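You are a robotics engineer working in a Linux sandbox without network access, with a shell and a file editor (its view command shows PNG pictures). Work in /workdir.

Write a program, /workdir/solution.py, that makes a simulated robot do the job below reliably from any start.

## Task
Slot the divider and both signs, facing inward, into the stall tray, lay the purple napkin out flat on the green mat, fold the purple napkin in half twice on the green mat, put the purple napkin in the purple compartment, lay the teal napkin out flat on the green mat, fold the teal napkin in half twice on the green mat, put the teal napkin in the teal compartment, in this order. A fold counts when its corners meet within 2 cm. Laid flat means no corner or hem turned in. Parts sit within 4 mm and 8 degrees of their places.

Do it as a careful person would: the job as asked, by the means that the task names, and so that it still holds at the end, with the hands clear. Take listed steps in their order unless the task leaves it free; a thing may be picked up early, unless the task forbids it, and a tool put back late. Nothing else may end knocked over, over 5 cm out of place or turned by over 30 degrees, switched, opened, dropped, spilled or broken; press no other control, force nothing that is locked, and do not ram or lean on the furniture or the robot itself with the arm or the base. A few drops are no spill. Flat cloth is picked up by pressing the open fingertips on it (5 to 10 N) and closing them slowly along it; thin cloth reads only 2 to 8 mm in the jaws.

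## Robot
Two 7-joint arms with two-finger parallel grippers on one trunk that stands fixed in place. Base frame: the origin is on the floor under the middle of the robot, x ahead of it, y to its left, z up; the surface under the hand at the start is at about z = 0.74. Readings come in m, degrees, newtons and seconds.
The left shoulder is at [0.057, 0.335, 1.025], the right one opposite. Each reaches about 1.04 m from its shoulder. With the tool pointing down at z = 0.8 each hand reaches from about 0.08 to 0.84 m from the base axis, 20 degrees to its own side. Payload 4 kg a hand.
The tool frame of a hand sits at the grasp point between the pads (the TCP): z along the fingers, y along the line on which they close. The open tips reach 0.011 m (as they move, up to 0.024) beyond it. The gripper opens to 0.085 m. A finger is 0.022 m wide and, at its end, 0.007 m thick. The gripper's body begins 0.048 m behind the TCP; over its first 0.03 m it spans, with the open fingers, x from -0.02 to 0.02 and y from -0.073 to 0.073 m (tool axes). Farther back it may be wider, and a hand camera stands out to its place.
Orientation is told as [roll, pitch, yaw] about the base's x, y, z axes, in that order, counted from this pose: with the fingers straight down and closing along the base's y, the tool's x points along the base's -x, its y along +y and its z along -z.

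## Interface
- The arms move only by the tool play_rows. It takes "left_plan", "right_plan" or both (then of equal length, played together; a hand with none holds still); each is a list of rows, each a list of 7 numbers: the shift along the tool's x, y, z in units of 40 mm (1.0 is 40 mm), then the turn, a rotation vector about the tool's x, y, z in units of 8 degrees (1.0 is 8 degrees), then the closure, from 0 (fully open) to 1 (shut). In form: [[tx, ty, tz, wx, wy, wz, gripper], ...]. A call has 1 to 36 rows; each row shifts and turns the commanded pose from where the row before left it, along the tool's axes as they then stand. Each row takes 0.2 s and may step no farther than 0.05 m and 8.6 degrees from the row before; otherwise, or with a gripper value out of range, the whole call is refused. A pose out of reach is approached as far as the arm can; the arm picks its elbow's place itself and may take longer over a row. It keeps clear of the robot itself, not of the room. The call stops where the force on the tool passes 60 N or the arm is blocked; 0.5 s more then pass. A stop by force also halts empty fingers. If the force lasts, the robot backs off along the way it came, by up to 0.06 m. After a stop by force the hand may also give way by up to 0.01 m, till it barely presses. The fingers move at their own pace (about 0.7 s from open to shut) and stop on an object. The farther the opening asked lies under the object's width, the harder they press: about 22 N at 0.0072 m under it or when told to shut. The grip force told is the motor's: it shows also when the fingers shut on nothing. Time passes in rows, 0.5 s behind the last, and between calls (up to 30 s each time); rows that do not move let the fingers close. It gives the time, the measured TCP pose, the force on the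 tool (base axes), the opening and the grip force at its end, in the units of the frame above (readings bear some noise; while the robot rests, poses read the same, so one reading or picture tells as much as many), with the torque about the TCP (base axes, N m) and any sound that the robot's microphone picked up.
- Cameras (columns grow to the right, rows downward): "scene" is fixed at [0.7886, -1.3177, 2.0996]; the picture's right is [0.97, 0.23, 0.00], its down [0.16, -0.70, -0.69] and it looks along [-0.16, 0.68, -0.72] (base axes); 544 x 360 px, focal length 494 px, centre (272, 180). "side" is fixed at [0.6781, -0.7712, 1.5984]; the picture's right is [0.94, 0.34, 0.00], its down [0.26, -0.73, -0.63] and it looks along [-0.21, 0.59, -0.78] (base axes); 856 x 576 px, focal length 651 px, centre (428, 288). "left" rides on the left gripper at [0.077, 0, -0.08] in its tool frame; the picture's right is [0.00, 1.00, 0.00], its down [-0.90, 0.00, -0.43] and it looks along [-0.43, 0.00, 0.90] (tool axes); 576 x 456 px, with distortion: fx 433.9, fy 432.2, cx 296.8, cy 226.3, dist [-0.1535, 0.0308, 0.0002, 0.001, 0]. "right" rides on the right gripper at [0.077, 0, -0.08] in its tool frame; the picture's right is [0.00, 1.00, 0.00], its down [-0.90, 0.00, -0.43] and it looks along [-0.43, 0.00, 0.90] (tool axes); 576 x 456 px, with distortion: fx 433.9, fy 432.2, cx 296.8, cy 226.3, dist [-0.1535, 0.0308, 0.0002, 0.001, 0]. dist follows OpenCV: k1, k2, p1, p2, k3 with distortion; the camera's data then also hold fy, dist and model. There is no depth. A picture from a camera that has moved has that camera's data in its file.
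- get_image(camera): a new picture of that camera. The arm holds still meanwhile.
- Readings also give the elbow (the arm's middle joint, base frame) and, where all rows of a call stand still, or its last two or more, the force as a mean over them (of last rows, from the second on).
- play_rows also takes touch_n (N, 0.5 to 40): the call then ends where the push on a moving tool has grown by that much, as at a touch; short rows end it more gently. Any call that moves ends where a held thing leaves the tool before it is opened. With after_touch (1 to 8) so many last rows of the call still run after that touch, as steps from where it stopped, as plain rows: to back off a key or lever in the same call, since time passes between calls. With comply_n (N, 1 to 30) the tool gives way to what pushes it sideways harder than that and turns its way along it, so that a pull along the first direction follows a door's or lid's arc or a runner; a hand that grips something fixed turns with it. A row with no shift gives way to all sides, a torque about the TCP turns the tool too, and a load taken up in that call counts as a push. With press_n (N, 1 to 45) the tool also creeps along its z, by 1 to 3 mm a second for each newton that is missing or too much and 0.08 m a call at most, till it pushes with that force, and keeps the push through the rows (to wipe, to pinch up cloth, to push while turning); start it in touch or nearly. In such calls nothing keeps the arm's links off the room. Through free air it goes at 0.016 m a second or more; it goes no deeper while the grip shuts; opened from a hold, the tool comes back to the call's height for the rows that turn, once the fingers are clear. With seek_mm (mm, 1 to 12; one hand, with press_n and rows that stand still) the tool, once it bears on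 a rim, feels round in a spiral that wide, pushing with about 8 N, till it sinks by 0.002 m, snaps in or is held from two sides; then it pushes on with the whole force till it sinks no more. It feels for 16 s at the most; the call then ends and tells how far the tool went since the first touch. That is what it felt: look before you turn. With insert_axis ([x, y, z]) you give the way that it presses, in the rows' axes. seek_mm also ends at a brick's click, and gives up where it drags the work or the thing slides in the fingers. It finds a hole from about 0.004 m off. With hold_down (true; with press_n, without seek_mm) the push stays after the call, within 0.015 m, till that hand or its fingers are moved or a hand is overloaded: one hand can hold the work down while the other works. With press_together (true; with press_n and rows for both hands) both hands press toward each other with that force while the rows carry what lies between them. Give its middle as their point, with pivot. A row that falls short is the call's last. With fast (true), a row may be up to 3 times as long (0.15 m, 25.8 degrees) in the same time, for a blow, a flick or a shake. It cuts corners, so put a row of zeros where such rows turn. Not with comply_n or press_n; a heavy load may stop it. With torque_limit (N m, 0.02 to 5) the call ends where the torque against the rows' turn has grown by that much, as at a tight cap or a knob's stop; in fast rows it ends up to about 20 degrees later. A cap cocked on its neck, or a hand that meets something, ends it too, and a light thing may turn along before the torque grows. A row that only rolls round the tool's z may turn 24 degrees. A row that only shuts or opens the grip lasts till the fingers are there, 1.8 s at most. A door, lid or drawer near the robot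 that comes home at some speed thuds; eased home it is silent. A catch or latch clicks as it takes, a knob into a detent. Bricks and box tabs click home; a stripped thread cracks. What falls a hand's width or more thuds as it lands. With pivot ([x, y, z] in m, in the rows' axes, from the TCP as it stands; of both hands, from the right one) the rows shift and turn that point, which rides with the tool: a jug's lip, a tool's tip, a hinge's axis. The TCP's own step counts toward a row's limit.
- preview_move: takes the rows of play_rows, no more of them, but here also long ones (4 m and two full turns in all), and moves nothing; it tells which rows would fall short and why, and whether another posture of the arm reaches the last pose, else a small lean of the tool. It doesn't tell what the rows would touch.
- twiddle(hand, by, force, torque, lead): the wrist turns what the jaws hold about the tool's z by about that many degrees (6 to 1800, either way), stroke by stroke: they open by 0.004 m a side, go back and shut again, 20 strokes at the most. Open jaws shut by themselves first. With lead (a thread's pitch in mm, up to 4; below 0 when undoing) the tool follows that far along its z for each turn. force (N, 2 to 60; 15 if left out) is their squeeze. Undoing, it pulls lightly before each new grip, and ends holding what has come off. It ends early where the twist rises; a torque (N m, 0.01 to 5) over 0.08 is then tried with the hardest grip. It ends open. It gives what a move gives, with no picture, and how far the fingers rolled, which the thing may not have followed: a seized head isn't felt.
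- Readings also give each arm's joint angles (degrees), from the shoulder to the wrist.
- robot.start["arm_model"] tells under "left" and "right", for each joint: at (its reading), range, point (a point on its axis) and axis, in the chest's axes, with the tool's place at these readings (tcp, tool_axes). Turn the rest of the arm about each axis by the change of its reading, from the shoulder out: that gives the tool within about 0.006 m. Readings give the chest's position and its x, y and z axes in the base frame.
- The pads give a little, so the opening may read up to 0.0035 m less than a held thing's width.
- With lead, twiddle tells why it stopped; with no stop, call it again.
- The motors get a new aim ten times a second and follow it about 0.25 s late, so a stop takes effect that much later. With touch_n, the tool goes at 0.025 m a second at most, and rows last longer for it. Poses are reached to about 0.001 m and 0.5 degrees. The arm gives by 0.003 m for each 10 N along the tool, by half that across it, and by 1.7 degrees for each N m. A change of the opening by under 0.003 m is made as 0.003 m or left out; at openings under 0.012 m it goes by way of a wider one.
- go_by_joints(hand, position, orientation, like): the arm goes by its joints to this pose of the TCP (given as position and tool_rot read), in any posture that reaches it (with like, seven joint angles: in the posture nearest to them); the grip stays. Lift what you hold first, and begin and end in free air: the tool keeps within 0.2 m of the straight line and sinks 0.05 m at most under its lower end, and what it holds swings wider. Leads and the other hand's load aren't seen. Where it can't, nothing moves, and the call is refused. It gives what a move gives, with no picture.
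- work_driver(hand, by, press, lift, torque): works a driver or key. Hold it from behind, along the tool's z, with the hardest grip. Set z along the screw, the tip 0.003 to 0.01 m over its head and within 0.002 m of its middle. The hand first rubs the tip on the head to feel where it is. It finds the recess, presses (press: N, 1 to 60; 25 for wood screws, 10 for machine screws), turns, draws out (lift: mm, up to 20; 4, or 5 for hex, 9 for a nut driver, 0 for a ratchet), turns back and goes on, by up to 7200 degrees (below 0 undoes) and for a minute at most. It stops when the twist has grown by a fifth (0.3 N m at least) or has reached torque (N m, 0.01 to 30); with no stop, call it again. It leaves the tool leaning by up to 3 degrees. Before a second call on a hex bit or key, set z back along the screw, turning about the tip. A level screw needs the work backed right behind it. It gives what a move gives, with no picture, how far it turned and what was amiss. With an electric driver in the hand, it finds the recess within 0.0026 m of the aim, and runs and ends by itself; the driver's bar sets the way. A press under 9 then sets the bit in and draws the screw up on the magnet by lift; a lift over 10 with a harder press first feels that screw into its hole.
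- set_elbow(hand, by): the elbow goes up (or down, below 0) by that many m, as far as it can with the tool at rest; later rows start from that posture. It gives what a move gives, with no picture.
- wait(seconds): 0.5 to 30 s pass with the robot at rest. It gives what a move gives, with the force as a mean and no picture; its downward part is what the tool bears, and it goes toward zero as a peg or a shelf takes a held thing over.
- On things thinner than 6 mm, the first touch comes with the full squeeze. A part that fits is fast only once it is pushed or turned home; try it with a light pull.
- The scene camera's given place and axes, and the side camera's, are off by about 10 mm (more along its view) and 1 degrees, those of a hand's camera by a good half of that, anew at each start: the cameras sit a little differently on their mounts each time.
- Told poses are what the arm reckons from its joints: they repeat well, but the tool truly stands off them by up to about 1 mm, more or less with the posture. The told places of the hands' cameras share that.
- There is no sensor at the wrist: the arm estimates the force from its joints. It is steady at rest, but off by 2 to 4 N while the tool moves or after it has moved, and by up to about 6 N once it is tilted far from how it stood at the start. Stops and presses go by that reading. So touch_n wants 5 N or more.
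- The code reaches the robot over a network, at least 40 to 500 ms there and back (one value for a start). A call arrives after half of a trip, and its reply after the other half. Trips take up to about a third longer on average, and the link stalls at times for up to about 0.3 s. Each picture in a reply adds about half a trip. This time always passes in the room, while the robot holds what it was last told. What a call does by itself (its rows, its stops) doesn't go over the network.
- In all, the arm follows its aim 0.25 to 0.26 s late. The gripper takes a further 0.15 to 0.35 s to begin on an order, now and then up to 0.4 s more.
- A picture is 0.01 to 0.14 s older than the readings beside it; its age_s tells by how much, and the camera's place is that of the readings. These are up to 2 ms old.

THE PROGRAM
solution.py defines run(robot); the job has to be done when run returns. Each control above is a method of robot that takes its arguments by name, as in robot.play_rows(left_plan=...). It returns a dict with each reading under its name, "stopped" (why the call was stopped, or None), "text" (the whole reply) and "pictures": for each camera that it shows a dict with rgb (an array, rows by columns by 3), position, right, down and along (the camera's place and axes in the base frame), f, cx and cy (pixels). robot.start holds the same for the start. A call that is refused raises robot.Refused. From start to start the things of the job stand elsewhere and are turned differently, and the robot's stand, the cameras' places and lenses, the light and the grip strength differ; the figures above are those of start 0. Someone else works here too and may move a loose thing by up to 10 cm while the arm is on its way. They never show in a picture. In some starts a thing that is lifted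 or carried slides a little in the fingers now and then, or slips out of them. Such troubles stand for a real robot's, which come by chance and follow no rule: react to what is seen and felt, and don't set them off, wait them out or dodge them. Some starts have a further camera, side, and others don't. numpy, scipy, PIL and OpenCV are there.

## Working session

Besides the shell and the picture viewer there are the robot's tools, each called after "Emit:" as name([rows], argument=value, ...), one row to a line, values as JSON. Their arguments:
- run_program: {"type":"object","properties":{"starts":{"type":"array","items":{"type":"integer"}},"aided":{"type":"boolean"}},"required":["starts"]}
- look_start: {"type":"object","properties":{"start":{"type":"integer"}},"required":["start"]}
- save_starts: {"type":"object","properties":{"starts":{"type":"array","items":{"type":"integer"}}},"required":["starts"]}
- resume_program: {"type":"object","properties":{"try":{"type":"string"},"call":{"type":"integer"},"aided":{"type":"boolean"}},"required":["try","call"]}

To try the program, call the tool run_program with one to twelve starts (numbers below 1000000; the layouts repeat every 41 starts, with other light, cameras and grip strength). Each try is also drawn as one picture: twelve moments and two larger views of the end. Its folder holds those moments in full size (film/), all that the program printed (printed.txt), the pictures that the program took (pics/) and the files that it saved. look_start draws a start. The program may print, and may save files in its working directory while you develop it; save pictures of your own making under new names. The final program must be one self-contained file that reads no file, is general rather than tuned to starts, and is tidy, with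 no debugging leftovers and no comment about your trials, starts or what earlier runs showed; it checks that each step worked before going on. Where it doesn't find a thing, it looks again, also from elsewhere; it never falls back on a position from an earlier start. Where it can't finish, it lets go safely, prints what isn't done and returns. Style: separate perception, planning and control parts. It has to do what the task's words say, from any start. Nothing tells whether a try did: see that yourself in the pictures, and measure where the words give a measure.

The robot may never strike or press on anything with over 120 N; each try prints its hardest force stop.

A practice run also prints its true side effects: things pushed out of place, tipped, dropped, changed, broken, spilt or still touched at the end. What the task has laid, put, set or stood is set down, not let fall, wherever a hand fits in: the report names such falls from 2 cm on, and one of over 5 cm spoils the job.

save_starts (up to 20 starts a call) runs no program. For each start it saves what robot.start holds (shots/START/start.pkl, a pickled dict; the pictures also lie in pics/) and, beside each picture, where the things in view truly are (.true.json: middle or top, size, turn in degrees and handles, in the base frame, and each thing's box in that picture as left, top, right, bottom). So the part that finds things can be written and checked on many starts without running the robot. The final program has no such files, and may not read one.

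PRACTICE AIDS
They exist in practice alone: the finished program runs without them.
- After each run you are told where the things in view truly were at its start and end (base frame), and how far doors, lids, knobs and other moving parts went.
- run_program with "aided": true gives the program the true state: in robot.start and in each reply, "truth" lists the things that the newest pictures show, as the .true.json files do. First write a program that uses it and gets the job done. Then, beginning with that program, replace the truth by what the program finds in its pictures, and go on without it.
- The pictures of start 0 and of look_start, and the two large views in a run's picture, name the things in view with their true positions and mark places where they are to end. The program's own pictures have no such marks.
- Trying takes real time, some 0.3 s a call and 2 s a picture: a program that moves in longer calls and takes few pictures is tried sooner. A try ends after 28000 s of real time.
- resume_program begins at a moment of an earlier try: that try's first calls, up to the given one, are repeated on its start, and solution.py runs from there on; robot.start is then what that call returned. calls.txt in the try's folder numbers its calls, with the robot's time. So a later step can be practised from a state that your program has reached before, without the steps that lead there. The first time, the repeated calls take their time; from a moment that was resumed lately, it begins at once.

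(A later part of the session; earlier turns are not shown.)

```bash
cd /workdir; cat src/a_head.py src/c_plan.py src/d_control.py
```

```text
"""Fit out the stall tray, fold both napkins on the mat and put each in its compartment.

The file has four parts: perception (pictures to places), planning (places to tool
paths), control (tool paths to robot calls) and the job, which chains and checks them.
Lengths are in metres and angles in degrees, in the base frame unless said otherwise.
"""
from dataclasses import dataclass, replace
from functools import partial

import cv2
import numpy as np
from scipy.ndimage import gaussian_filter1d
from scipy.optimize import least_squares
from scipy.spatial.transform import Rotation

# ======================================================================================
# Shapes of the things and of the robot
# ======================================================================================

TABLE = 0.74
MAT_SIZE = (0.36, 0.44)
MAT_GRID = 0.05
NAPKIN = 0.28

# The tray's own x runs from the purple end to the sign rail.
TRAY_SIZE = (0.406, 0.196)
TRAY_INSIDE = (-0.197, 0.179, 0.092)
TRAY_FLOOR = 0.745
TRAY_RIM = 0.774
FELT_SIZE = (0.1766, 0.168)
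FELT_X = {"purple": -0.1062, "teal": 0.0888}
COMPARTMENT_X = {"purple": -0.104, "teal": 0.086}

# The block in which the parts stand at first; its own x runs from the signs to the divider.
BLOCK_SIZE = (0.076, 0.2)
BLOCK_TOP = 0.76


@dataclass(frozen=True)
class Part:
    """An upright board. Its size is thickness, length and height; places are those of its foot's middle."""
    name: str
    size: tuple
    stand: tuple
    seat: tuple

    @property
    def corners(self):
        return np.array([[x, y, z] for x in (-0.5, 0.5) for y in (-0.5, 0.5) for z in (0, 1)]) * self.size


DIVIDER = Part("divider", (0.004, 0.183, 0.044), (0.022, 0.0, 0.745), (-0.009, 0.0, TRAY_FLOOR))
SIGNS = tuple(Part(name, (0.002, 0.072, 0.06), (-0.022, y, 0.746), (0.194, y, 0.76))
              for name, y in (("first sign", -0.048), ("second sign", 0.048)))

HANDS = ("left", "right")
SIDE = {"left": 1, "right": -1}
FINGERS_DOWN = np.diag([-1.0, 1.0, -1.0])
FULL_OPENING = 0.085
FINGER_WIDTH = 0.022
FINGER_THICKNESS = 0.007
CAMERA_PLACE = np.array([0.077, 0.0, -0.08])
CAMERA_TILT = 25.5

X, Y, Z = np.eye(3)


class Trouble(Exception):
    """A step did not work."""


def turn_about_z(degrees):
    return Rotation.from_euler("z", degrees, degrees=True).as_matrix()


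def tip_reach(opening):
    """How far the fingertips reach beyond the TCP at this opening."""
    return 0.024 - 0.0125 * (opening / FULL_OPENING) ** 3


@dataclass(frozen=True)
class Place:
    """Where a thing lies on the table and how it is turned."""
    x: float
    y: float
    yaw: float = 0.0

    @property
    def axes(self):
        return turn_about_z(self.yaw)

    def at(self, x=0.0, y=0.0, z=TABLE):
        return self.to_base(np.array([x, y, z]))

    def to_base(self, points):
        return points @ self.axes.T + [self.x, self.y, 0.0]

    def to_own(self, points):
        return (points - np.array([self.x, self.y, 0.0])) @ self.axes

    def shifted(self, x=0.0, y=0.0):
        return Place(*self.at(x, y)[:2], self.yaw)

    def distance(self, other):
        return float(np.hypot(self.x - other.x, self.y - other.y))


# ======================================================================================
# Planning
# ======================================================================================

UPRIGHT = np.zeros(3)
SHOULDERS = {hand: np.array([0.06, 0.335 * SIDE[hand], 1.025]) for hand in HANDS}
WRIST_BEHIND_TCP = 0.31
ARM_LENGTH = 0.72
TRAVEL_HEIGHT = 0.87


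def tool_axes(yaw, lean):
    return Rotation.from_rotvec(np.cross(Z, lean), degrees=True).as_matrix() @ turn_about_z(yaw) @ FINGERS_DOWN


@dataclass(frozen=True)
class Pose:
    """A hand's state. The wrist leans toward `lean`, by as many degrees as that vector is long."""
    point: np.ndarray
    yaw: float
    lean: np.ndarray
    opening: float

    @staticmethod
    def placing(in_tool, at, yaw, lean=UPRIGHT, opening=FULL_OPENING):
        """The pose that brings a point of the tool frame to a place."""
        return Pose(at - tool_axes(yaw, lean) @ in_tool, yaw, lean, opening)

    @staticmethod
    def tips_at(at, yaw, lean=UPRIGHT, opening=FULL_OPENING):
        return Pose.placing(tip_reach(opening) * Z, at, yaw, lean, opening)

    @staticmethod
    def from_axes(point, axes, opening):
        up = -axes[:, 2]
        lean = up * [1, 1, 0] / max(np.hypot(*up[:2]), 1e-9) * np.degrees(np.arccos(min(up[2], 1.0)))
        turn = axes.T @ tool_axes(0.0, lean)
        return Pose(point, float(np.degrees(np.arctan2(turn[1, 0], turn[0, 0])) % 360), lean, opening)

    @property
    def axes(self):
        return tool_axes(self.yaw, self.lean)

    @property
    def tips(self):
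        return self.point + self.axes[:, 2] * tip_reach(self.opening)

    def moved(self, shift):
        return replace(self, point=self.point + shift)

    def raised_to(self, z):
        return self.moved(Z * max(0.0, z - self.point[2]))

    def opened(self, opening):
        return replace(self, opening=opening)

    def toward(self, other, share):
        return Pose(*(a + (b - a) * share for a, b in
                      ((self.point, other.point), (self.yaw, other.yaw), (self.lean, other.lean))), other.opening)


def in_reach(hand, pose):
    return np.linalg.norm(pose.point - WRIST_BEHIND_TCP * pose.axes[:, 2] - SHOULDERS[hand]) <= ARM_LENGTH


def rest_pose(hand, mat):
    """Out of the other hand's way and of the scene camera's view."""
    y = max(mat.y, 0.05) + 0.41 if hand == "left" else min(mat.y, 0.0) - 0.5
    return Pose(np.array([0.36, y, 1.05]), 270.0 if hand == "left" else 180.0, UPRIGHT, FULL_OPENING)


def elbow_up_posture(hand, pose):
    """Rough joint angles that leave the wrist free to turn either way."""
    offset = pose.point - SHOULDERS[hand]
    bearing = np.degrees(np.arctan2(offset[1], offset[0]))
    return [-SIDE[hand] * bearing, 15.0, 0.0, 92.0, 0.0, 73.0, -SIDE[hand] * (pose.yaw - 180 - bearing)]


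def view_pose(hand, target, distance, yaw, opening=FULL_OPENING):
    """Puts the target in the middle of what the fingers leave free of the picture; None if out of reach."""
    spot = CAMERA_PLACE + distance * np.array([-0.31, 0.0, 0.95])
    homeward = (SHOULDERS[hand] - target) * [1, 1, 0]
    for angle in range(0, 33, 4):
        pose = Pose.placing(spot, target, yaw, angle * homeward / np.linalg.norm(homeward), opening)
        if in_reach(hand, pose):
            return pose
    return None


def search_spots(near):
    """Places to look down on, which together cover the table's working area; the nearest first."""
    spots = [Place(x, y) for x in (0.42, 0.68) for y in np.arange(-0.5, 0.6, 0.25)]
    return sorted(spots, key=near.distance)


# ---- The divider and the signs -------------------------------------------------------

PART_YAW = {"left": 90.0, "right": 270.0}
PART_OPENING = 0.024
GRIP_DEPTH = 0.02


@dataclass(frozen=True)
class Grip:
    """A hold on an upright part's upper edge. The wrist leans in the part's plane, toward its own y."""
    part: Part
    hand: str
    lean: float
    slid: float = 0.0

    def in_tool(self, points):
        """Where points of the part, counted from its foot, lie in the tool frame."""
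        tips = (self.part.size[2] - GRIP_DEPTH + self.slid) * Z
        return tip_reach(0.0) * Z + (points - tips) @ tool_axes(PART_YAW[self.hand], self.lean * Y)

    def pose(self, place, foot, tilt=0.0, opening=0.0):
        """The pose for the part's foot at this point of the place's frame, its +y end lowered by `tilt`."""
        return Pose.placing(self.in_tool(np.zeros(3)), place.at(*foot), place.yaw + PART_YAW[self.hand],
                            (self.lean + tilt) * place.axes[:, 1], opening)


def choose_grip(part, block, tray):
    """The most upright grip with which one hand reaches both the part's stand and its seat."""
    for angle in range(0, 45, 4):
        for hand in ("right", "left"):
            grip = Grip(part, hand, angle * SIDE[hand])
            ends = (grip.pose(block, part.stand), grip.pose(tray, part.seat))
            if all(in_reach(hand, pose.moved(0.06 * Z)) for pose in ends):
                return grip
    raise Trouble(f"no hand reaches both the {part.name} and its seat")


# ---- The napkins ---------------------------------------------------------------------

DRAG_INSET = 0.01
DRAG_LEAN = 4.0
PINCH_SPREAD = 0.118
CLOTH_RELEASE = 0.014


@dataclass(frozen=True)
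class Drag:
    """Open fingertips pressed on a napkin just inside its leading hem, and where they take it."""
    start: Pose
    end: Pose


def fold_place(mat):
    """Where a napkin is laid out: on the mat, as near as may be to the middle between the shoulders."""
    return mat.shifted(-0.01, -np.clip(mat.y, -0.05, 0.05))


def next_drag(napkin, goal):
    """The next straight pull toward the goal, first into its lane and then along it; None once there."""
    x, y, _ = goal.to_own(napkin.at())
    if abs(x) < 0.014 and abs(y) < 0.02 and abs(napkin.yaw - goal.yaw) < 4:
        return None
    if abs(x) > max(0.014, min(0.045, 0.3 * abs(y))):
        lead, yaw = -np.sign(x) * X, 180.0
        end = goal.shifted(np.sign(x) * min(0.022, 0.1 * abs(y)), y)
    else:
        lead, yaw, end = (-Y if y > 0 else Y), 270.0, goal
    poses = (Pose.tips_at(place.at(*lead[:2] * (NAPKIN / 2 - DRAG_INSET)), place.yaw + yaw, -DRAG_LEAN * place.axes @ lead)
             for place in (napkin, end))
    return Drag(*poses)


def hanging_length(opening):
    """How far half a napkin hangs below fingertips that have gathered this much of it."""
    return NAPKIN / 2 - opening / 2 + 0.006


def fold_path(pinch, offset, start, way, yaw, lean):
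    """From a pinch on the middle line: lift till both halves hang, then lay them down by trailing their hems.

    `offset` is this hand's place along the crease; the ramp begins over `start` and runs along `way`.
    """
    length = hanging_length(pinch.opening)

    def pose(along, height, angle=lean, opening=0.0):
        return Pose.tips_at(start + offset + along * way + height * Z, yaw, angle * way, opening)

    lift = [pinch.opened(0.0).moved(Z * (TABLE + length + 0.046 - pinch.point[2]))]
    over = [pose(0.0, length + 0.022)] * 3
    ramp = [pose(0.0, length + 0.008), pose(0.13, length - 0.04), pose(0.24, 0.008)]
    leave = [pose(0.24, 0.008, opening=CLOTH_RELEASE), pose(0.265, 0.012, opening=CLOTH_RELEASE)]
    rise = [pose(0.27, 0.04, lean / 2, CLOTH_RELEASE), pose(0.265, 0.13, 0.0, CLOTH_RELEASE)]
    return lift, over, ramp, leave, rise


def stow_path(pinch, tray, colour):
    """From a pinch by the second crease: lift, come in over the compartment's near wall and lay the packet down."""
    def pose(y, height, opening=0.0):
        return Pose.tips_at(tray.at(COMPARTMENT_X[colour] - 0.002, y, TABLE + height), tray.yaw + 180,
                            -25 * tray.axes[:, 1], opening)

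    lift = [pinch.opened(0.0).moved(Z * (TABLE + 0.174 - pinch.point[2]))]
    over = [pose(0.14, 0.13)]
    ramp = [pose(0.07, 0.115), pose(0.02, 0.06), pose(-0.031, 0.04), pose(-0.046, 0.014)]
    down = pose(-0.046, 0.014, CLOTH_RELEASE)
    return lift, over, ramp, [down, down.moved(-0.045 * down.axes[:, 2])]

# ======================================================================================
# Control
# ======================================================================================

ROWS_PER_CALL = 36
SHIFT_UNIT = 0.04
TURN_UNIT = 8.0
BUMP_FORCE = 25.0
EMPTY_WIDTH = 0.0012


class Dropped(Trouble):
    """What a hand carried is no longer between its fingers."""


class Arms:
    """Moves the hands through poses and keeps the latest readings."""

    def __init__(self, robot):
        self.robot, self.readings = robot, robot.start
        self.openings = {hand: min(self.width(hand), FULL_OPENING) for hand in HANDS}

    def pose(self, hand):
        axes = Rotation.from_euler("xyz", self.readings[f"{hand}_tool_rot"], degrees=True).as_matrix() @ FINGERS_DOWN
        return Pose.from_axes(np.array(self.readings[f"{hand}_position"]), axes, self.openings[hand])

    def width(self, hand):
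        return self.readings[f"{hand}_grip_width"]

    def force(self, hand):
        return float(np.linalg.norm(self.readings[f"{hand}_wrist_force"]))

    def holds(self, hand):
        return self.openings[hand] == 0.0 and self.width(hand) > EMPTY_WIDTH

    def reset_posture(self, hand, pose):
        like = elbow_up_posture(hand, pose)
        for _ in range(2):
            self.readings = self.robot.go_by_joints(
                hand=hand, position=pose.point.tolist(), orientation=[0.0, 0.0, (pose.yaw + 180) % 360 - 180],
                like=[float(angle) for angle in like])
            if np.abs(np.array(self.readings[f"{hand}_joint angles"]) - like).max() < 45:
                return

    def move(self, paths, step=0.04, **options):
        """Take hands through their lists of poses, in step with each other. Tells whether a touch ended it."""
        hands = list(paths)
        steps = self._in_steps(paths, step)
        for _ in range(len(steps) + 3):
            self._play(hands, steps[:ROWS_PER_CALL], options)
            played = min(len(steps), ROWS_PER_CALL)
            if self.readings["stopped"]:
                if "touch_n" in options or "seek_mm" in options:
                    return True
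                if max(map(self.force, hands)) > BUMP_FORCE + options.get("press_n", 0):
                    raise Trouble("a hand has run into something")
                played = self._nearest_step(hands, steps[:played]) + 1
            steps = steps[played:]
            if not steps:
                break
        for hand in hands:
            miss = self.pose(hand).point - paths[hand][-1].point
            if np.linalg.norm(miss[:2] if "press_n" in options else miss) > 0.015:
                raise Trouble(f"the {hand} hand does not get to where it is sent")
        return False

    def go(self, hand, *poses, **options):
        return self.move({hand: list(poses)}, **options)

    def travel(self, targets, height=TRAVEL_HEIGHT):
        """Go to poses by way of a height at which the fingers clear all that stands on the table."""
        paths = {}
        for hand, pose in targets.items():
            paths[hand] = [self.pose(hand).raised_to(height), pose.raised_to(height), pose]
        self.move(paths)

    def stay(self, hands, rows=1, opening=None, **options):
        paths = {hand: [self.pose(hand).opened(self.openings[hand] if opening is None else opening)] * rows
                 for hand in hands}
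        return self.move(paths, **options)

    def shift(self, hands, shift, **options):
        return self.move({hand: [self.pose(hand).moved(shift)] for hand in hands}, **options)

    def press_on_table(self, poses, force):
        """From a little above, set the fingertips down at these poses and press."""
        self.move({hand: [pose.moved(height * Z) for height in (0.03, 0.018, 0.008, 0.004)] for hand, pose in poses.items()})
        self.stay(poses, 5, press_n=force)

    def pinch(self, hands, force, pace):
        """Shut the pressed fingertips along the cloth, by `pace` in each row."""
        openings = list(np.arange(self.openings[hands[0]] - pace, 0.003, -pace)) + [0.0] * 4
        self.move({hand: [self.pose(hand)] * 2 + [self.pose(hand).opened(w) for w in openings] for hand in hands},
                  press_n=force)

    def drag(self, hand, end, force):
        """Slide the pressed fingertips over the table to this pose."""
        here = self.pose(hand)
        self.go(hand, *[here] * 3, end.moved(Z * (here.point[2] - end.point[2])), step=0.012, press_n=force)

    def _in_steps(self, paths, step):
        steps, before = [], [self.pose(hand) for hand in paths]
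        for poses in zip(*paths.values()):
            count = max(max(np.linalg.norm(b.point - a.point) / step,
                            (abs(b.yaw - a.yaw) + np.linalg.norm(b.lean - a.lean)) / TURN_UNIT)
                        for a, b in zip(before, poses))
            count = max(1, int(np.ceil(count)))
            steps += [[a.toward(b, (i + 1) / count) for a, b in zip(before, poses)] for i in range(count)]
            before = poses
        return steps

    def _play(self, hands, steps, options):
        plans = {}
        for hand, poses in zip(hands, zip(*steps)):
            before, rows = self.pose(hand), []
            for pose in poses:
                shift = before.axes.T @ (pose.point - before.point) / SHIFT_UNIT
                turn = Rotation.from_matrix(before.axes.T @ pose.axes).as_rotvec(degrees=True) / TURN_UNIT
                rows.append([float(v) for v in (*shift, *turn, 1 - pose.opening / FULL_OPENING)])
                before = pose
            plans[f"{hand}_plan"] = rows
            self.openings[hand] = before.opening
        self.readings = self.robot.play_rows(**plans, **options)

    def _nearest_step(self, hands, steps):
        """Where in its steps a call was cut short."""
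        gaps = [sum(np.linalg.norm(pose.point - self.pose(hand).point) + abs(pose.opening - self.width(hand))
                    + np.linalg.norm(pose.axes - self.pose(hand).axes) * 0.1
                    for hand, pose in zip(hands, poses)) for poses in steps]
        return int(np.argmin(gaps))


class Cameras:
    """Takes pictures and applies what has been learnt about each camera."""

    def __init__(self, robot):
        self.robot = robot
        self.fixed = [name for name in ("scene", "side") if name in robot.start["pictures"]]
        self.mounts, self.casts, self.loads = {}, {}, {}

    def picture(self, name):
        data = self.robot.get_image(camera=name)["pictures"][name]
        picture = Picture(data, self.mounts.get(name, np.zeros(6)), self.casts.get(name, np.zeros(3)))
        if name in HANDS:
            picture.hide_fingers()
        if name in self.loads:
            picture.hide(picture.from_tool(self.loads[name]))
        return picture
```

```bash
cd /workdir; cat src/e_job.py; cat src/z_dev.py
```

```text
# ======================================================================================
# The job
# ======================================================================================

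WORK_AREA = Place(0.5, 0.05)
WORK_SPAN = (1.0, 1.7)
CARRY_HEIGHT = 0.83


class Bench:
    """The robot at the table, with what it last saw of the things on it."""

    def __init__(self, robot):
        self.arms, self.cameras = Arms(robot), Cameras(robot)
        self.mat, self.tray, self.block = WORK_AREA, None, None
        self.divided = False

    def set_up(self):
        self.mat = find_mat(self.cameras.picture("scene"), WORK_AREA, WORK_SPAN) or WORK_AREA
        for hand in sorted(HANDS, key=lambda h: -SIDE[h] * self.arms.pose(h).point[1]):
            self.arms.reset_posture(hand, rest_pose(hand, self.mat))
        for hand in HANDS:
            self._calibrate(hand)

    def _calibrate(self, hand):
        for _ in range(2):
            self.mat, _ = self.locate("mat", hand, self.mat, find_mat, lambda _, rough: rough, 270.0, 0.48)
            middle, pictures = self.mat.at(0.0, 0.04 * SIDE[hand], 1.0), []
            poses = [Pose(middle, yaw, UPRIGHT, FULL_OPENING) for yaw in (270.0, 180.0, 90.0)]
            for pose in poses + [Pose(self.mat.at(0.0, -0.06, 0.86), 90.0, UPRIGHT, FULL_OPENING)]:
                self.arms.go(hand, pose, pose)
                pictures.append(self.cameras.picture(hand))
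            found = calibrate(pictures[:-1], pictures[-1], self.mat, self.arms.width(hand))
            if found:
                self.cameras.mounts[hand], self.mat = found
                self.cameras.casts[hand] = colour_cast(pictures[1], self.mat)
                return
        raise Trouble(f"the {hand} camera's pictures of the mat do not agree")

    def rest(self, *hands):
        for hand in hands:
            pose = rest_pose(hand, self.mat).opened(0.0 if self.arms.holds(hand) else FULL_OPENING)
            if np.linalg.norm(self.arms.pose(hand).point - pose.point) > 0.05:
                self.arms.travel({hand: pose})

    def look(self, hand, target, yaw, distance):
        """A picture from above the target, with the other hand out of the way; None if out of reach."""
        pose = view_pose(hand, target, distance, yaw, 0.0 if self.arms.holds(hand) else FULL_OPENING)
        if pose is None:
            return None
        self.rest(*(other for other in HANDS if other != hand))
        self.arms.travel({hand: pose})
        return self.cameras.picture(hand)

    def locate(self, name, hand, guess, find, fit, yaw, distance, aside=0.0):
        """A thing's exact place and a picture of it. Follows it if it has been moved, and searches if it is lost."""
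        for lead in self._leads(guess, find):
            for attempt in range(3):
                picture = self.look(hand, lead.at(aside), lead.yaw + yaw, distance + 0.02 * attempt)
                rough = picture and find(picture, lead, (0.7, 0.7))
                if not rough:
                    break
                place = rough.distance(lead) < 0.03 and fit(picture, rough)
                if place:
                    return place, picture
                lead = rough
        raise Trouble(f"the {name} is not to be found")

    def _leads(self, guess, find):
        """Rough places: the last known one, then what the fixed cameras show, then what the hands see from high up."""
        if guess:
            yield guess
        for name in self.cameras.fixed:
            yield from filter(None, [find(self.cameras.picture(name), WORK_AREA, WORK_SPAN)])
        for spot in search_spots(guess or self.mat):
            hand = "left" if spot.y > 0.1 else "right"
            picture = self.look(hand, spot.at(), 270.0, 0.5)
            yield from filter(None, [picture and find(picture, spot, (0.9, 0.9))])

    def locate_tray(self, hand):
        self.tray, picture = self.locate("tray", hand, self.tray, find_tray, partial(fit_tray, divided=self.divided),
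                                         PART_YAW[hand], 0.34, aside=0.08)
        return picture

    def locate_block(self, hand):
        self.block, _ = self.locate("block of parts", hand, self.block, find_block, fit_block, PART_YAW[hand], 0.33)


class Fitter:
    """Takes the divider and the signs from the block to their seats in the tray."""

    def __init__(self, bench):
        self.bench, self.arms, self.cameras = bench, bench.arms, bench.cameras

    def fit(self, part):
        bench = self.bench
        if bench.block is None:
            bench.locate_tray("right")
            bench.locate_block("right")
        grip = self._take(part)
        for _ in range(4):
            if (self._slot_divider if part is DIVIDER else self._slot_sign)(grip):
                break
            self.arms.shift([grip.hand], 0.04 * Z, step=0.01)
            self._check_held(grip)
            bench.locate_tray(grip.hand)
        else:
            raise Trouble(f"the {part.name} does not go into its slot")
        self._release(grip)
        bench.divided = True
        self._check_seat(grip)

    def _take(self, part):
        bench, arms = self.bench, self.arms
        for _ in range(4):
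            hand = choose_grip(part, bench.block, bench.tray).hand
            bench.locate_tray(hand)
            bench.locate_block(hand)
            grip = choose_grip(part, bench.block, bench.tray)
            if grip.hand != hand:
                continue
            pose = grip.pose(bench.block, part.stand, opening=PART_OPENING)
            arms.travel({hand: pose.moved(0.05 * Z)})
            picture = self.cameras.picture(hand)
            if not still_there(picture, block_marks(picture, bench.block), bench.block):
                continue
            arms.go(hand, pose.moved(0.028 * Z))
            if not arms.go(hand, pose, step=0.005, touch_n=10):
                arms.go(hand, pose)
                arms.stay([hand], opening=0.0)
                arms.stay([hand], 2)
                if arms.holds(hand) and arms.width(hand) < part.size[0] + 0.003:
                    arms.shift([hand], 0.02 * Z, step=0.007)
                    self.cameras.loads[hand] = grip.in_tool(part.corners)
                    return grip
                arms.stay([hand], opening=PART_OPENING)
            arms.shift([hand], 0.05 * Z, step=0.015)
        raise Trouble(f"the {part.name} cannot be gripped")

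    def _hover(self, grip, foot, tilt=0.0):
        """Bring the part's foot to this point over the tray; tells whether the tray is still there."""
        tray = self.bench.tray
        pose = grip.pose(tray, foot, tilt)
        self.arms.travel({grip.hand: pose}, height=grip.pose(tray, (0.0, 0.0, CARRY_HEIGHT)).point[2])
        self.arms.go(grip.hand, pose)
        self._check_held(grip)
        picture = self.cameras.picture(grip.hand)
        return still_there(picture, felt_marks(picture, tray, self.bench.divided), tray)

    def _check_held(self, grip):
        if not self.arms.holds(grip.hand):
            raise Dropped(f"the {grip.part.name} has slipped out of the fingers")

    def _lower(self, grip, foot, tilt=0.0, force=8):
        """Go down by feel; gives how far short of that foot point the part has stopped."""
        pose = grip.pose(self.bench.tray, foot, tilt)
        self._check_held(grip)
        self.arms.go(grip.hand, pose, step=0.004, touch_n=force)
        self._check_held(grip)
        return self.arms.pose(grip.hand).point[2] - pose.point[2]

    def _slot_divider(self, grip):
        """Tilted, one lower corner goes into its channel first; the other follows once it is clear of its wall."""
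        x, tilt, tray = DIVIDER.seat[0], 3.5, self.bench.tray
        if not self._hover(grip, (x, -0.002, TRAY_RIM + 0.025), tilt):
            return False
        short = self._lower(grip, (x, -0.002, TRAY_RIM - 0.002), tilt)
        if short > 0.002:
            grip = replace(grip, slid=short + 0.003)
        self.arms.go(grip.hand, *(grip.pose(tray, (x, y, TRAY_RIM - 0.002), tilt) for y in (-0.002, 0.002)), step=0.004)
        if self._lower(grip, (x, 0.002, TRAY_RIM - 0.011), tilt, force=10) > 0.003:
            return False
        self.arms.go(grip.hand, grip.pose(tray, (x, 0.001, TRAY_RIM - 0.012)), step=0.004)
        return self._lower(grip, (x, 0.0005, TRAY_FLOOR - 0.005), force=12) < 0.012

    def _slot_sign(self, grip):
        x, y, z = grip.part.seat
        if not self._hover(grip, (x, y, TRAY_RIM + 0.02)):
            return False
        if self._lower(grip, (x, y, z - 0.004)) < 0.014:
            return True
        before = self.arms.pose(grip.hand)
        self.arms.stay([grip.hand], 2, press_n=10, seek_mm=4, insert_axis=(before.axes.T @ -Z).tolist())
        self._check_held(grip)
        return before.point[2] - self.arms.pose(grip.hand).point[2] > 0.007

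    def _release(self, grip):
        self.arms.stay([grip.hand], 1, opening=0.02)
        self.arms.stay([grip.hand], 1)
        self.arms.shift([grip.hand], 0.06 * Z, step=0.02)
        del self.cameras.loads[grip.hand]

    def _check_seat(self, grip):
        bench, part = self.bench, grip.part
        for _ in range(2):
            picture = bench.locate_tray(grip.hand)
            offset = divider_rise(picture, bench.tray) if part is DIVIDER else sign_offset(picture, bench.tray, part.seat)
            if offset is not None and np.abs(offset).max() < 0.006:
                return
        raise Trouble(f"the {part.name} is not seen in its seat")


class Folder:
    """Lays one napkin out, folds it twice and puts it away."""

    def __init__(self, bench, colour):
        self.bench, self.arms, self.cameras, self.colour = bench, bench.arms, bench.cameras, colour
        self.napkin = self.packet = None

    # ---- Laying out

    def lay_out(self):
        for _ in range(6):
            self._look_at_napkin()
            drag = next_drag(self.napkin, fold_place(self.bench.mat))
            if drag is None:
                return
            self.arms.travel({"left": drag.start.moved(0.04 * Z)})
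            if self._undisturbed("left"):
                self.arms.press_on_table({"left": drag.start}, 8.5)
                self.arms.drag("left", drag.end, 8.5)
                self.arms.shift(["left"], 0.06 * Z)
                shift = drag.end.tips - drag.start.tips
                self.napkin = Place(self.napkin.x + shift[0], self.napkin.y + shift[1], self.bench.mat.yaw)
        raise Trouble(f"the {self.colour} napkin does not come to lie on the mat")

    def _find(self, picture, around, span):
        return find_napkin(picture, self.colour, self.bench.tray, around, span)

    def _look_at_napkin(self):
        self.napkin, picture = self.bench.locate(f"{self.colour} napkin", "left", self.napkin, self._find,
                                                 partial(fit_napkin, colour=self.colour), 270.0, 0.42)
        if hem_stray(picture, self.colour, self.napkin) > 0.012:
            raise Trouble(f"the {self.colour} napkin does not lie flat")

    def _undisturbed(self, hand):
        return still_there(self.cameras.picture(hand), hem_marks(self.colour), self.napkin)

    # ---- Folding

    def fold_once(self):
        pinches = self._pinch_middle_line()
        goal = fold_place(self.bench.mat)
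        start, way = goal.at(-0.13), self.napkin.axes[:, 0]
        self._lay_down({hand: fold_path(pinch, SIDE[hand] * PINCH_SPREAD * self.napkin.axes[:, 1], start, way, pinch.yaw, 22)
                        for hand, pinch in pinches.items()})
        self._look_at_packet(goal.shifted(0.05))
        self._check_packet((NAPKIN / 2, NAPKIN))

    def _pinch_middle_line(self):
        arms = self.arms
        for _ in range(3):
            spots = {hand: self.napkin.at(0.0, SIDE[hand] * PINCH_SPREAD) for hand in HANDS}
            yaws = {hand: self.napkin.yaw + 180 + 90 * SIDE[hand] for hand in HANDS}
            for hand in HANDS:
                arms.travel({hand: Pose(spots[hand] + [0, 0.03 * SIDE[hand], 0.19], yaws[hand], UPRIGHT, FULL_OPENING)})
                spots[hand] = midline_point(self.cameras.picture(hand), self.colour, self.napkin, SIDE[hand] * PINCH_SPREAD)
            pinches = {hand: Pose.tips_at(spots[hand], yaws[hand], opening=FIRST_PINCH[0]) for hand in HANDS}
            arms.move({hand: [pose.moved(0.04 * Z)] for hand, pose in pinches.items()})
            if all(self._undisturbed(hand) for hand in HANDS):
                break
            self.lay_out()
        else:
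            raise Trouble(f"the {self.colour} napkin does not stay in place")
        for opening in FIRST_PINCH:
            pinches = {hand: Pose.tips_at(spots[hand], yaws[hand], opening=opening) for hand in HANDS}
            arms.press_on_table(pinches, 12)
            arms.pinch(HANDS, 12, pace=FULL_OPENING)
            if all(arms.holds(hand) for hand in HANDS):
                return pinches
            arms.stay(HANDS, opening=CLOTH_RELEASE)
            arms.shift(HANDS, 0.035 * Z, step=0.02)
        raise Trouble(f"the {self.colour} napkin cannot be pinched up")

    def fold_twice(self):
        place, mat = self.packet.place, self.bench.mat
        x = self.packet.span_x(0.0)[0] + 0.055
        y = np.mean(self.packet.span_y(x - 0.025)) + SECOND_BIAS
        pinch = Pose.tips_at(place.at(x, y), place.yaw + 180, opening=SECOND_PINCH)
        self._pinch(pinch, pace=0.012)
        self._lay_down({"right": fold_path(pinch, np.zeros(3), mat.at(0.03, 0.17), -mat.axes[:, 1], mat.yaw + 180, 30)})
        self._look_at_packet(mat.shifted(0.04, -0.01))
        self._check_packet((NAPKIN / 2, NAPKIN / 2))

    def _pinch(self, pose, pace):
        self.arms.travel({"right": pose.moved(0.04 * Z)})
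        self.arms.press_on_table({"right": pose}, 10)
        self.arms.pinch(["right"], 10, pace)
        if not self.arms.holds("right"):
            raise Trouble(f"the folded {self.colour} napkin cannot be pinched up")

    def _lay_down(self, paths):
        """Play each hand's stages together, checking the hold until the fingers open."""
        for stage, step in enumerate((0.015, 0.02, 0.012, 0.007, 0.03)[:len(paths["right"])]):
            self.arms.move({hand: path[stage] for hand, path in paths.items()}, step=step)
            if stage < 2 and not all(self.arms.holds(hand) for hand in paths):
                raise Dropped(f"the {self.colour} napkin has slipped out of the fingers")

    def _look_at_packet(self, around):
        for _ in range(3):
            picture = self.bench.look("right", around.at(), 180.0, 0.31)
            self.packet = packet_on_mat(picture, self.colour, self.bench.tray, around)
            if self.packet.whole:
                return
            around = Place(*self.packet.middle[:2], around.yaw)
        raise Trouble(f"the folded {self.colour} napkin cannot be made out")

    def _check_packet(self, size):
        spans = np.array([np.ptp(self.packet.span_x(0.0)), np.ptp(self.packet.span_y(-0.03))])
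        if np.any(spans > np.array(size) + 0.015) or np.any(spans < np.array(size) - 0.04):
            raise Trouble(f"the {self.colour} napkin's corners do not meet")

    # ---- Putting away

    def put_away(self):
        bench = self.bench
        bench.locate_tray("right")
        self._look_at_packet(self.packet.place)
        place = self.packet.place
        x = self.packet.span_x(0.03)[0] + 0.062
        pinch = Pose.tips_at(place.at(x, self.packet.span_y(x)[0] + STOW_INSET), place.yaw + 180, opening=0.04)
        self._pinch(pinch, pace=0.006)
        self._lay_down({"right": stow_path(pinch, bench.tray, self.colour)})
        picture = bench.look("right", bench.tray.at(COMPARTMENT_X[self.colour]), 180.0, 0.3)
        if packet_in_tray(picture, self.colour, bench.tray).area < 0.008:
            raise Trouble(f"the {self.colour} napkin is not seen in its compartment")


FIRST_PINCH = (0.030, 0.056, 0.085)
SECOND_PINCH = 0.057
SECOND_BIAS = 0.001
STOW_INSET = 0.008


def let_go(bench):
    """Set down whatever is held by feel, open the fingers and take the hands clear."""
    arms = bench.arms
    for hand in HANDS:
        if arms.holds(hand):
            arms.shift([hand], (TABLE + 0.03 - arms.pose(hand).point[2]) * Z, step=0.005, touch_n=6)
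            arms.stay([hand], opening=PART_OPENING)
    bench.rest(*HANDS)


def run(robot):
    bench = Bench(robot)
    fitter = Fitter(bench)
    steps = [("find the things on the table", bench.set_up)]
    steps += [(f"slot the {part.name} into the tray", partial(fitter.fit, part)) for part in (DIVIDER, *SIGNS)]
    for colour in COMPARTMENT_X:
        folder = Folder(bench, colour)
        steps += [(f"lay the {colour} napkin out on the mat", folder.lay_out),
                  (f"fold the {colour} napkin in half", folder.fold_once),
                  (f"fold the {colour} napkin in half again", folder.fold_twice),
                  (f"put the {colour} napkin in its compartment", folder.put_away)]
    try:
        while steps:
            steps[0][1]()
            steps.pop(0)
    except (Trouble, robot.Refused) as trouble:
        print(f"Stopped: {trouble}. Not done: {'; '.join(name for name, _ in steps)}.")
    try:
        let_go(bench)
    except (Trouble, robot.Refused) as trouble:
        print(f"The hands are not clear: {trouble}.")

# ---------------- development hook ----------------
import os, pickle, traceback, inspect, time
np.set_printoptions(suppress=True, precision=1, linewidth=200)
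class D: r=None; last={}; truth=[]; n=0; start=0; pic=None; tag=''; seen={}
def log(*a):
    with open('log.txt','a') as f: f.write('[%3.0f] '%D.last.get('clock',0)+' '.join(str(x) for x in a)+'\n')
class Proxy:
    def __init__(s,r): s.r=r; s.start=r.start; s.Refused=r.Refused; D.last=r.start; s.note(r.start)
    def note(s,o):
        if 'clock' in o: D.last=o
        if o.get('truth'):
            for t in o['truth']: D.seen[t['name']]=[]
            for t in o['truth']: D.seen[t['name']].append(t)
    def __getattr__(s,k):
        def f(**kw):
            o=getattr(s.r,k)(**kw); s.note(o); D.n+=1
            if k=='get_image':
                c=kw['camera']; who=[fr.function for fr in inspect.stack(0)[2:7]]; who=[w for w in who if w not in('w','f','g','locate','look','<genexpr>')][0].strip('_')
                D.pic='%03d_%s_%s'%(D.n,c[0:2],who); d=dict(o['pictures'][c])
                pickle.dump((d,o.get('truth'),{x:D.last[x] for x in D.last if x not in('pictures','truth','text','arm_model')},D.bench.cameras.mounts.get(c),D.bench.cameras.casts.get(c),D.tag),open(D.pic+'.pkl','wb')); cv2.imwrite(D.pic+'.png',d['rgb'][...,::-1])
            elif o['stopped'] and 'changed by' not in o['stopped']: log('   stop',D.n,o['stopped'][:70])
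            if 'out of reach' in o['text']: log('   REACH',D.n,[fr.function for fr in inspect.stack(0)[3:6]])
            return o
        return f
def true(name,near=None):
    t=D.seen.get(name)
    if t: return t[0] if near is None else min(t,key=lambda t:np.linalg.norm(np.array(t['centre'][:2])-near[:2]))
def true_place(name):
    if name=='block':
        sg=[t for t in D.seen.get('stall sign',[]) if abs(t['foot_top_z'][0]-0.746)<0.002 and t['tilt']<5]
        if not sg: return None
        t=max(sg,key=lambda t:t['centre'][1]); return Place(*t['centre'][:2],t['yaw']+90).shifted(0.022,-0.048)
    t=true(name)
    if not t: return None
    if 'napkin' in name:
        k=np.array(t['own_corners'])[:,:2]; d=k[3]-k[0]+k[2]-k[1]; return Place(*k.mean(0),np.degrees(np.arctan2(d[1],d[0])))
    return Place(*t.get('centre',t.get('top'))[:2],(t['yaw']+180)%180-90)
def perr(p,t): return None if p is None else 'n/a' if t is None else np.array([(p.x-t.x)*1000,(p.y-t.y)*1000,p.yaw-t.yaw])
def wrap(name,after,cls=None):
    g=getattr(cls,name) if cls else globals()[name]
    def w(*a,**k):
        r=g(*a,**k); o=after(r,*a,**k); return r if o is None else o[0]
    setattr(cls,name,w) if cls else globals().__setitem__(name,w)
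def watch(fn,name,tol,quiet):
    def after(r,*a,**k):
        n=name or (k.get('colour') or [x for x in a if isinstance(x,str)][0])+' napkin'; t=true_place(n); e=perr(r,t)
        bad=r is None or (t is not None and np.hypot(*e[:2])>tol)
        if bad or not quiet: log('  ',fn,D.pic[:6],e,'BAD' if bad else '')
        if bad and HELP and t is not None and not quiet: return (t,)
    wrap(fn,after)
def corners(c):
    t=true(c+' napkin')
    if not t: return ''
    k=np.array(t['own_corners']); Dm=np.linalg.norm(k[:,None]-k[None],axis=2)*1000; d=np.sort(Dm[np.triu_indices(4,1)])
    return ' '.join('(%d,%d,%d)'%(*((p[:2]-k[:,:2].mean(0))*1000),p[2]*1000-740) for p in k)+' top %d open %.2f'%(t['top_z']*1000-740,t['lies_open'])+' GAP %d'%(d[-1] if d[-1]<200 else d[1])
def hooks():
    watch('find_mat','green mat',60,1); watch('find_tray','stall tray',50,1); watch('find_block','block',50,1); watch('find_napkin',None,50,1)
    watch('fit_tray','stall tray',3,0); watch('fit_block','block',3,0); watch('fit_napkin',None,6,0)
    wrap('calibrate',lambda r,*a:log('cal',r and (r[0][:3]*1000,np.degrees(r[0][3:]),perr(r[1],true_place('green mat')))))
    for fn in('sign_offset','divider_rise','hem_stray'):
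        wrap(fn,lambda r,*a,fn=fn:(log('  ',fn,D.pic[:6],None if r is None else np.round(r*1000,1)),((np.zeros(2) if fn!='hem_stray' else 0,) if HELP else None))[1])
    for fn in('still_there',):
        wrap(fn,lambda r,*a,fn=fn:None if r else log('  ',fn,D.pic[:6],'NO'))
    wrap('midline_point',lambda r,p,c,n,y:log('   mid',true_place(c+' napkin') and np.round(true_place(c+' napkin').to_own(r)[0]*1000,1)))
    wrap('_lower',lambda r,s,g,foot,*a,**k:log('   lower to %.0f short %.1f'%(foot[2]*1000,r*1000),D.last[g.hand+'_wrist_force']),Fitter)
    def held(r,s,g,foot,*a):
        t=true('plywood divider' if g.part is DIVIDER else 'stall sign',s.arms.pose(g.hand).point); T=true_place('stall tray')
        if t and T: log('   over',g.hand,g.lean,(T.to_own(np.array(t['centre']))-foot-Z*g.part.size[2]/2)*1000,'tilt',t['tilt'])
    wrap('_hover',held,Fitter)
    def seat(r,s,part):
        T=true_place('stall tray'); t=true('plywood divider' if part is DIVIDER else 'stall sign',s.bench.tray.at(*part.seat))
        if t and T: log('SEAT',part.name,(T.to_own(np.array(t['centre']))-part.seat-Z*part.size[2]/2)*1000,t['yaw'],t['tilt'])
    wrap('fit',seat,Fitter)
    wrap('pinch',lambda r,s,h,*a,**k:log('   pinch',[s.width(x) for x in h]),Arms)
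    for fn in('lay_out','fold_once','fold_twice','put_away'):
        def make(fn):
            g=getattr(Folder,fn)
            def w(s):
                D.tag=s.colour+' '+fn
                try: g(s)
                finally: log(fn.upper(),s.colour,corners(s.colour),*(('span',np.array([np.ptp(s.packet.span_x(0.0)),np.ptp(s.packet.span_y(-0.03))])*1000,'yaw %.1f'%s.packet.place.yaw) if s.packet and 'fold' in fn else ()))
            setattr(Folder,fn,w)
        make(fn)
    wrap('packet_in_tray',lambda r,*a:log('   in tray area',round(r.area,4)))
    wrap('__init__',lambda r,s,robot:setattr(D,'bench',s),Bench)
_run=run
def run(robot):
    hooks(); t=time.time(); D.start=int(os.getcwd().split('start')[-1].split('_')[0])
    try: variant(robot); _run(Proxy(robot))
    except Exception: log(traceback.format_exc()[-900:])
    log('END real %.0f'%(time.time()-t))
```

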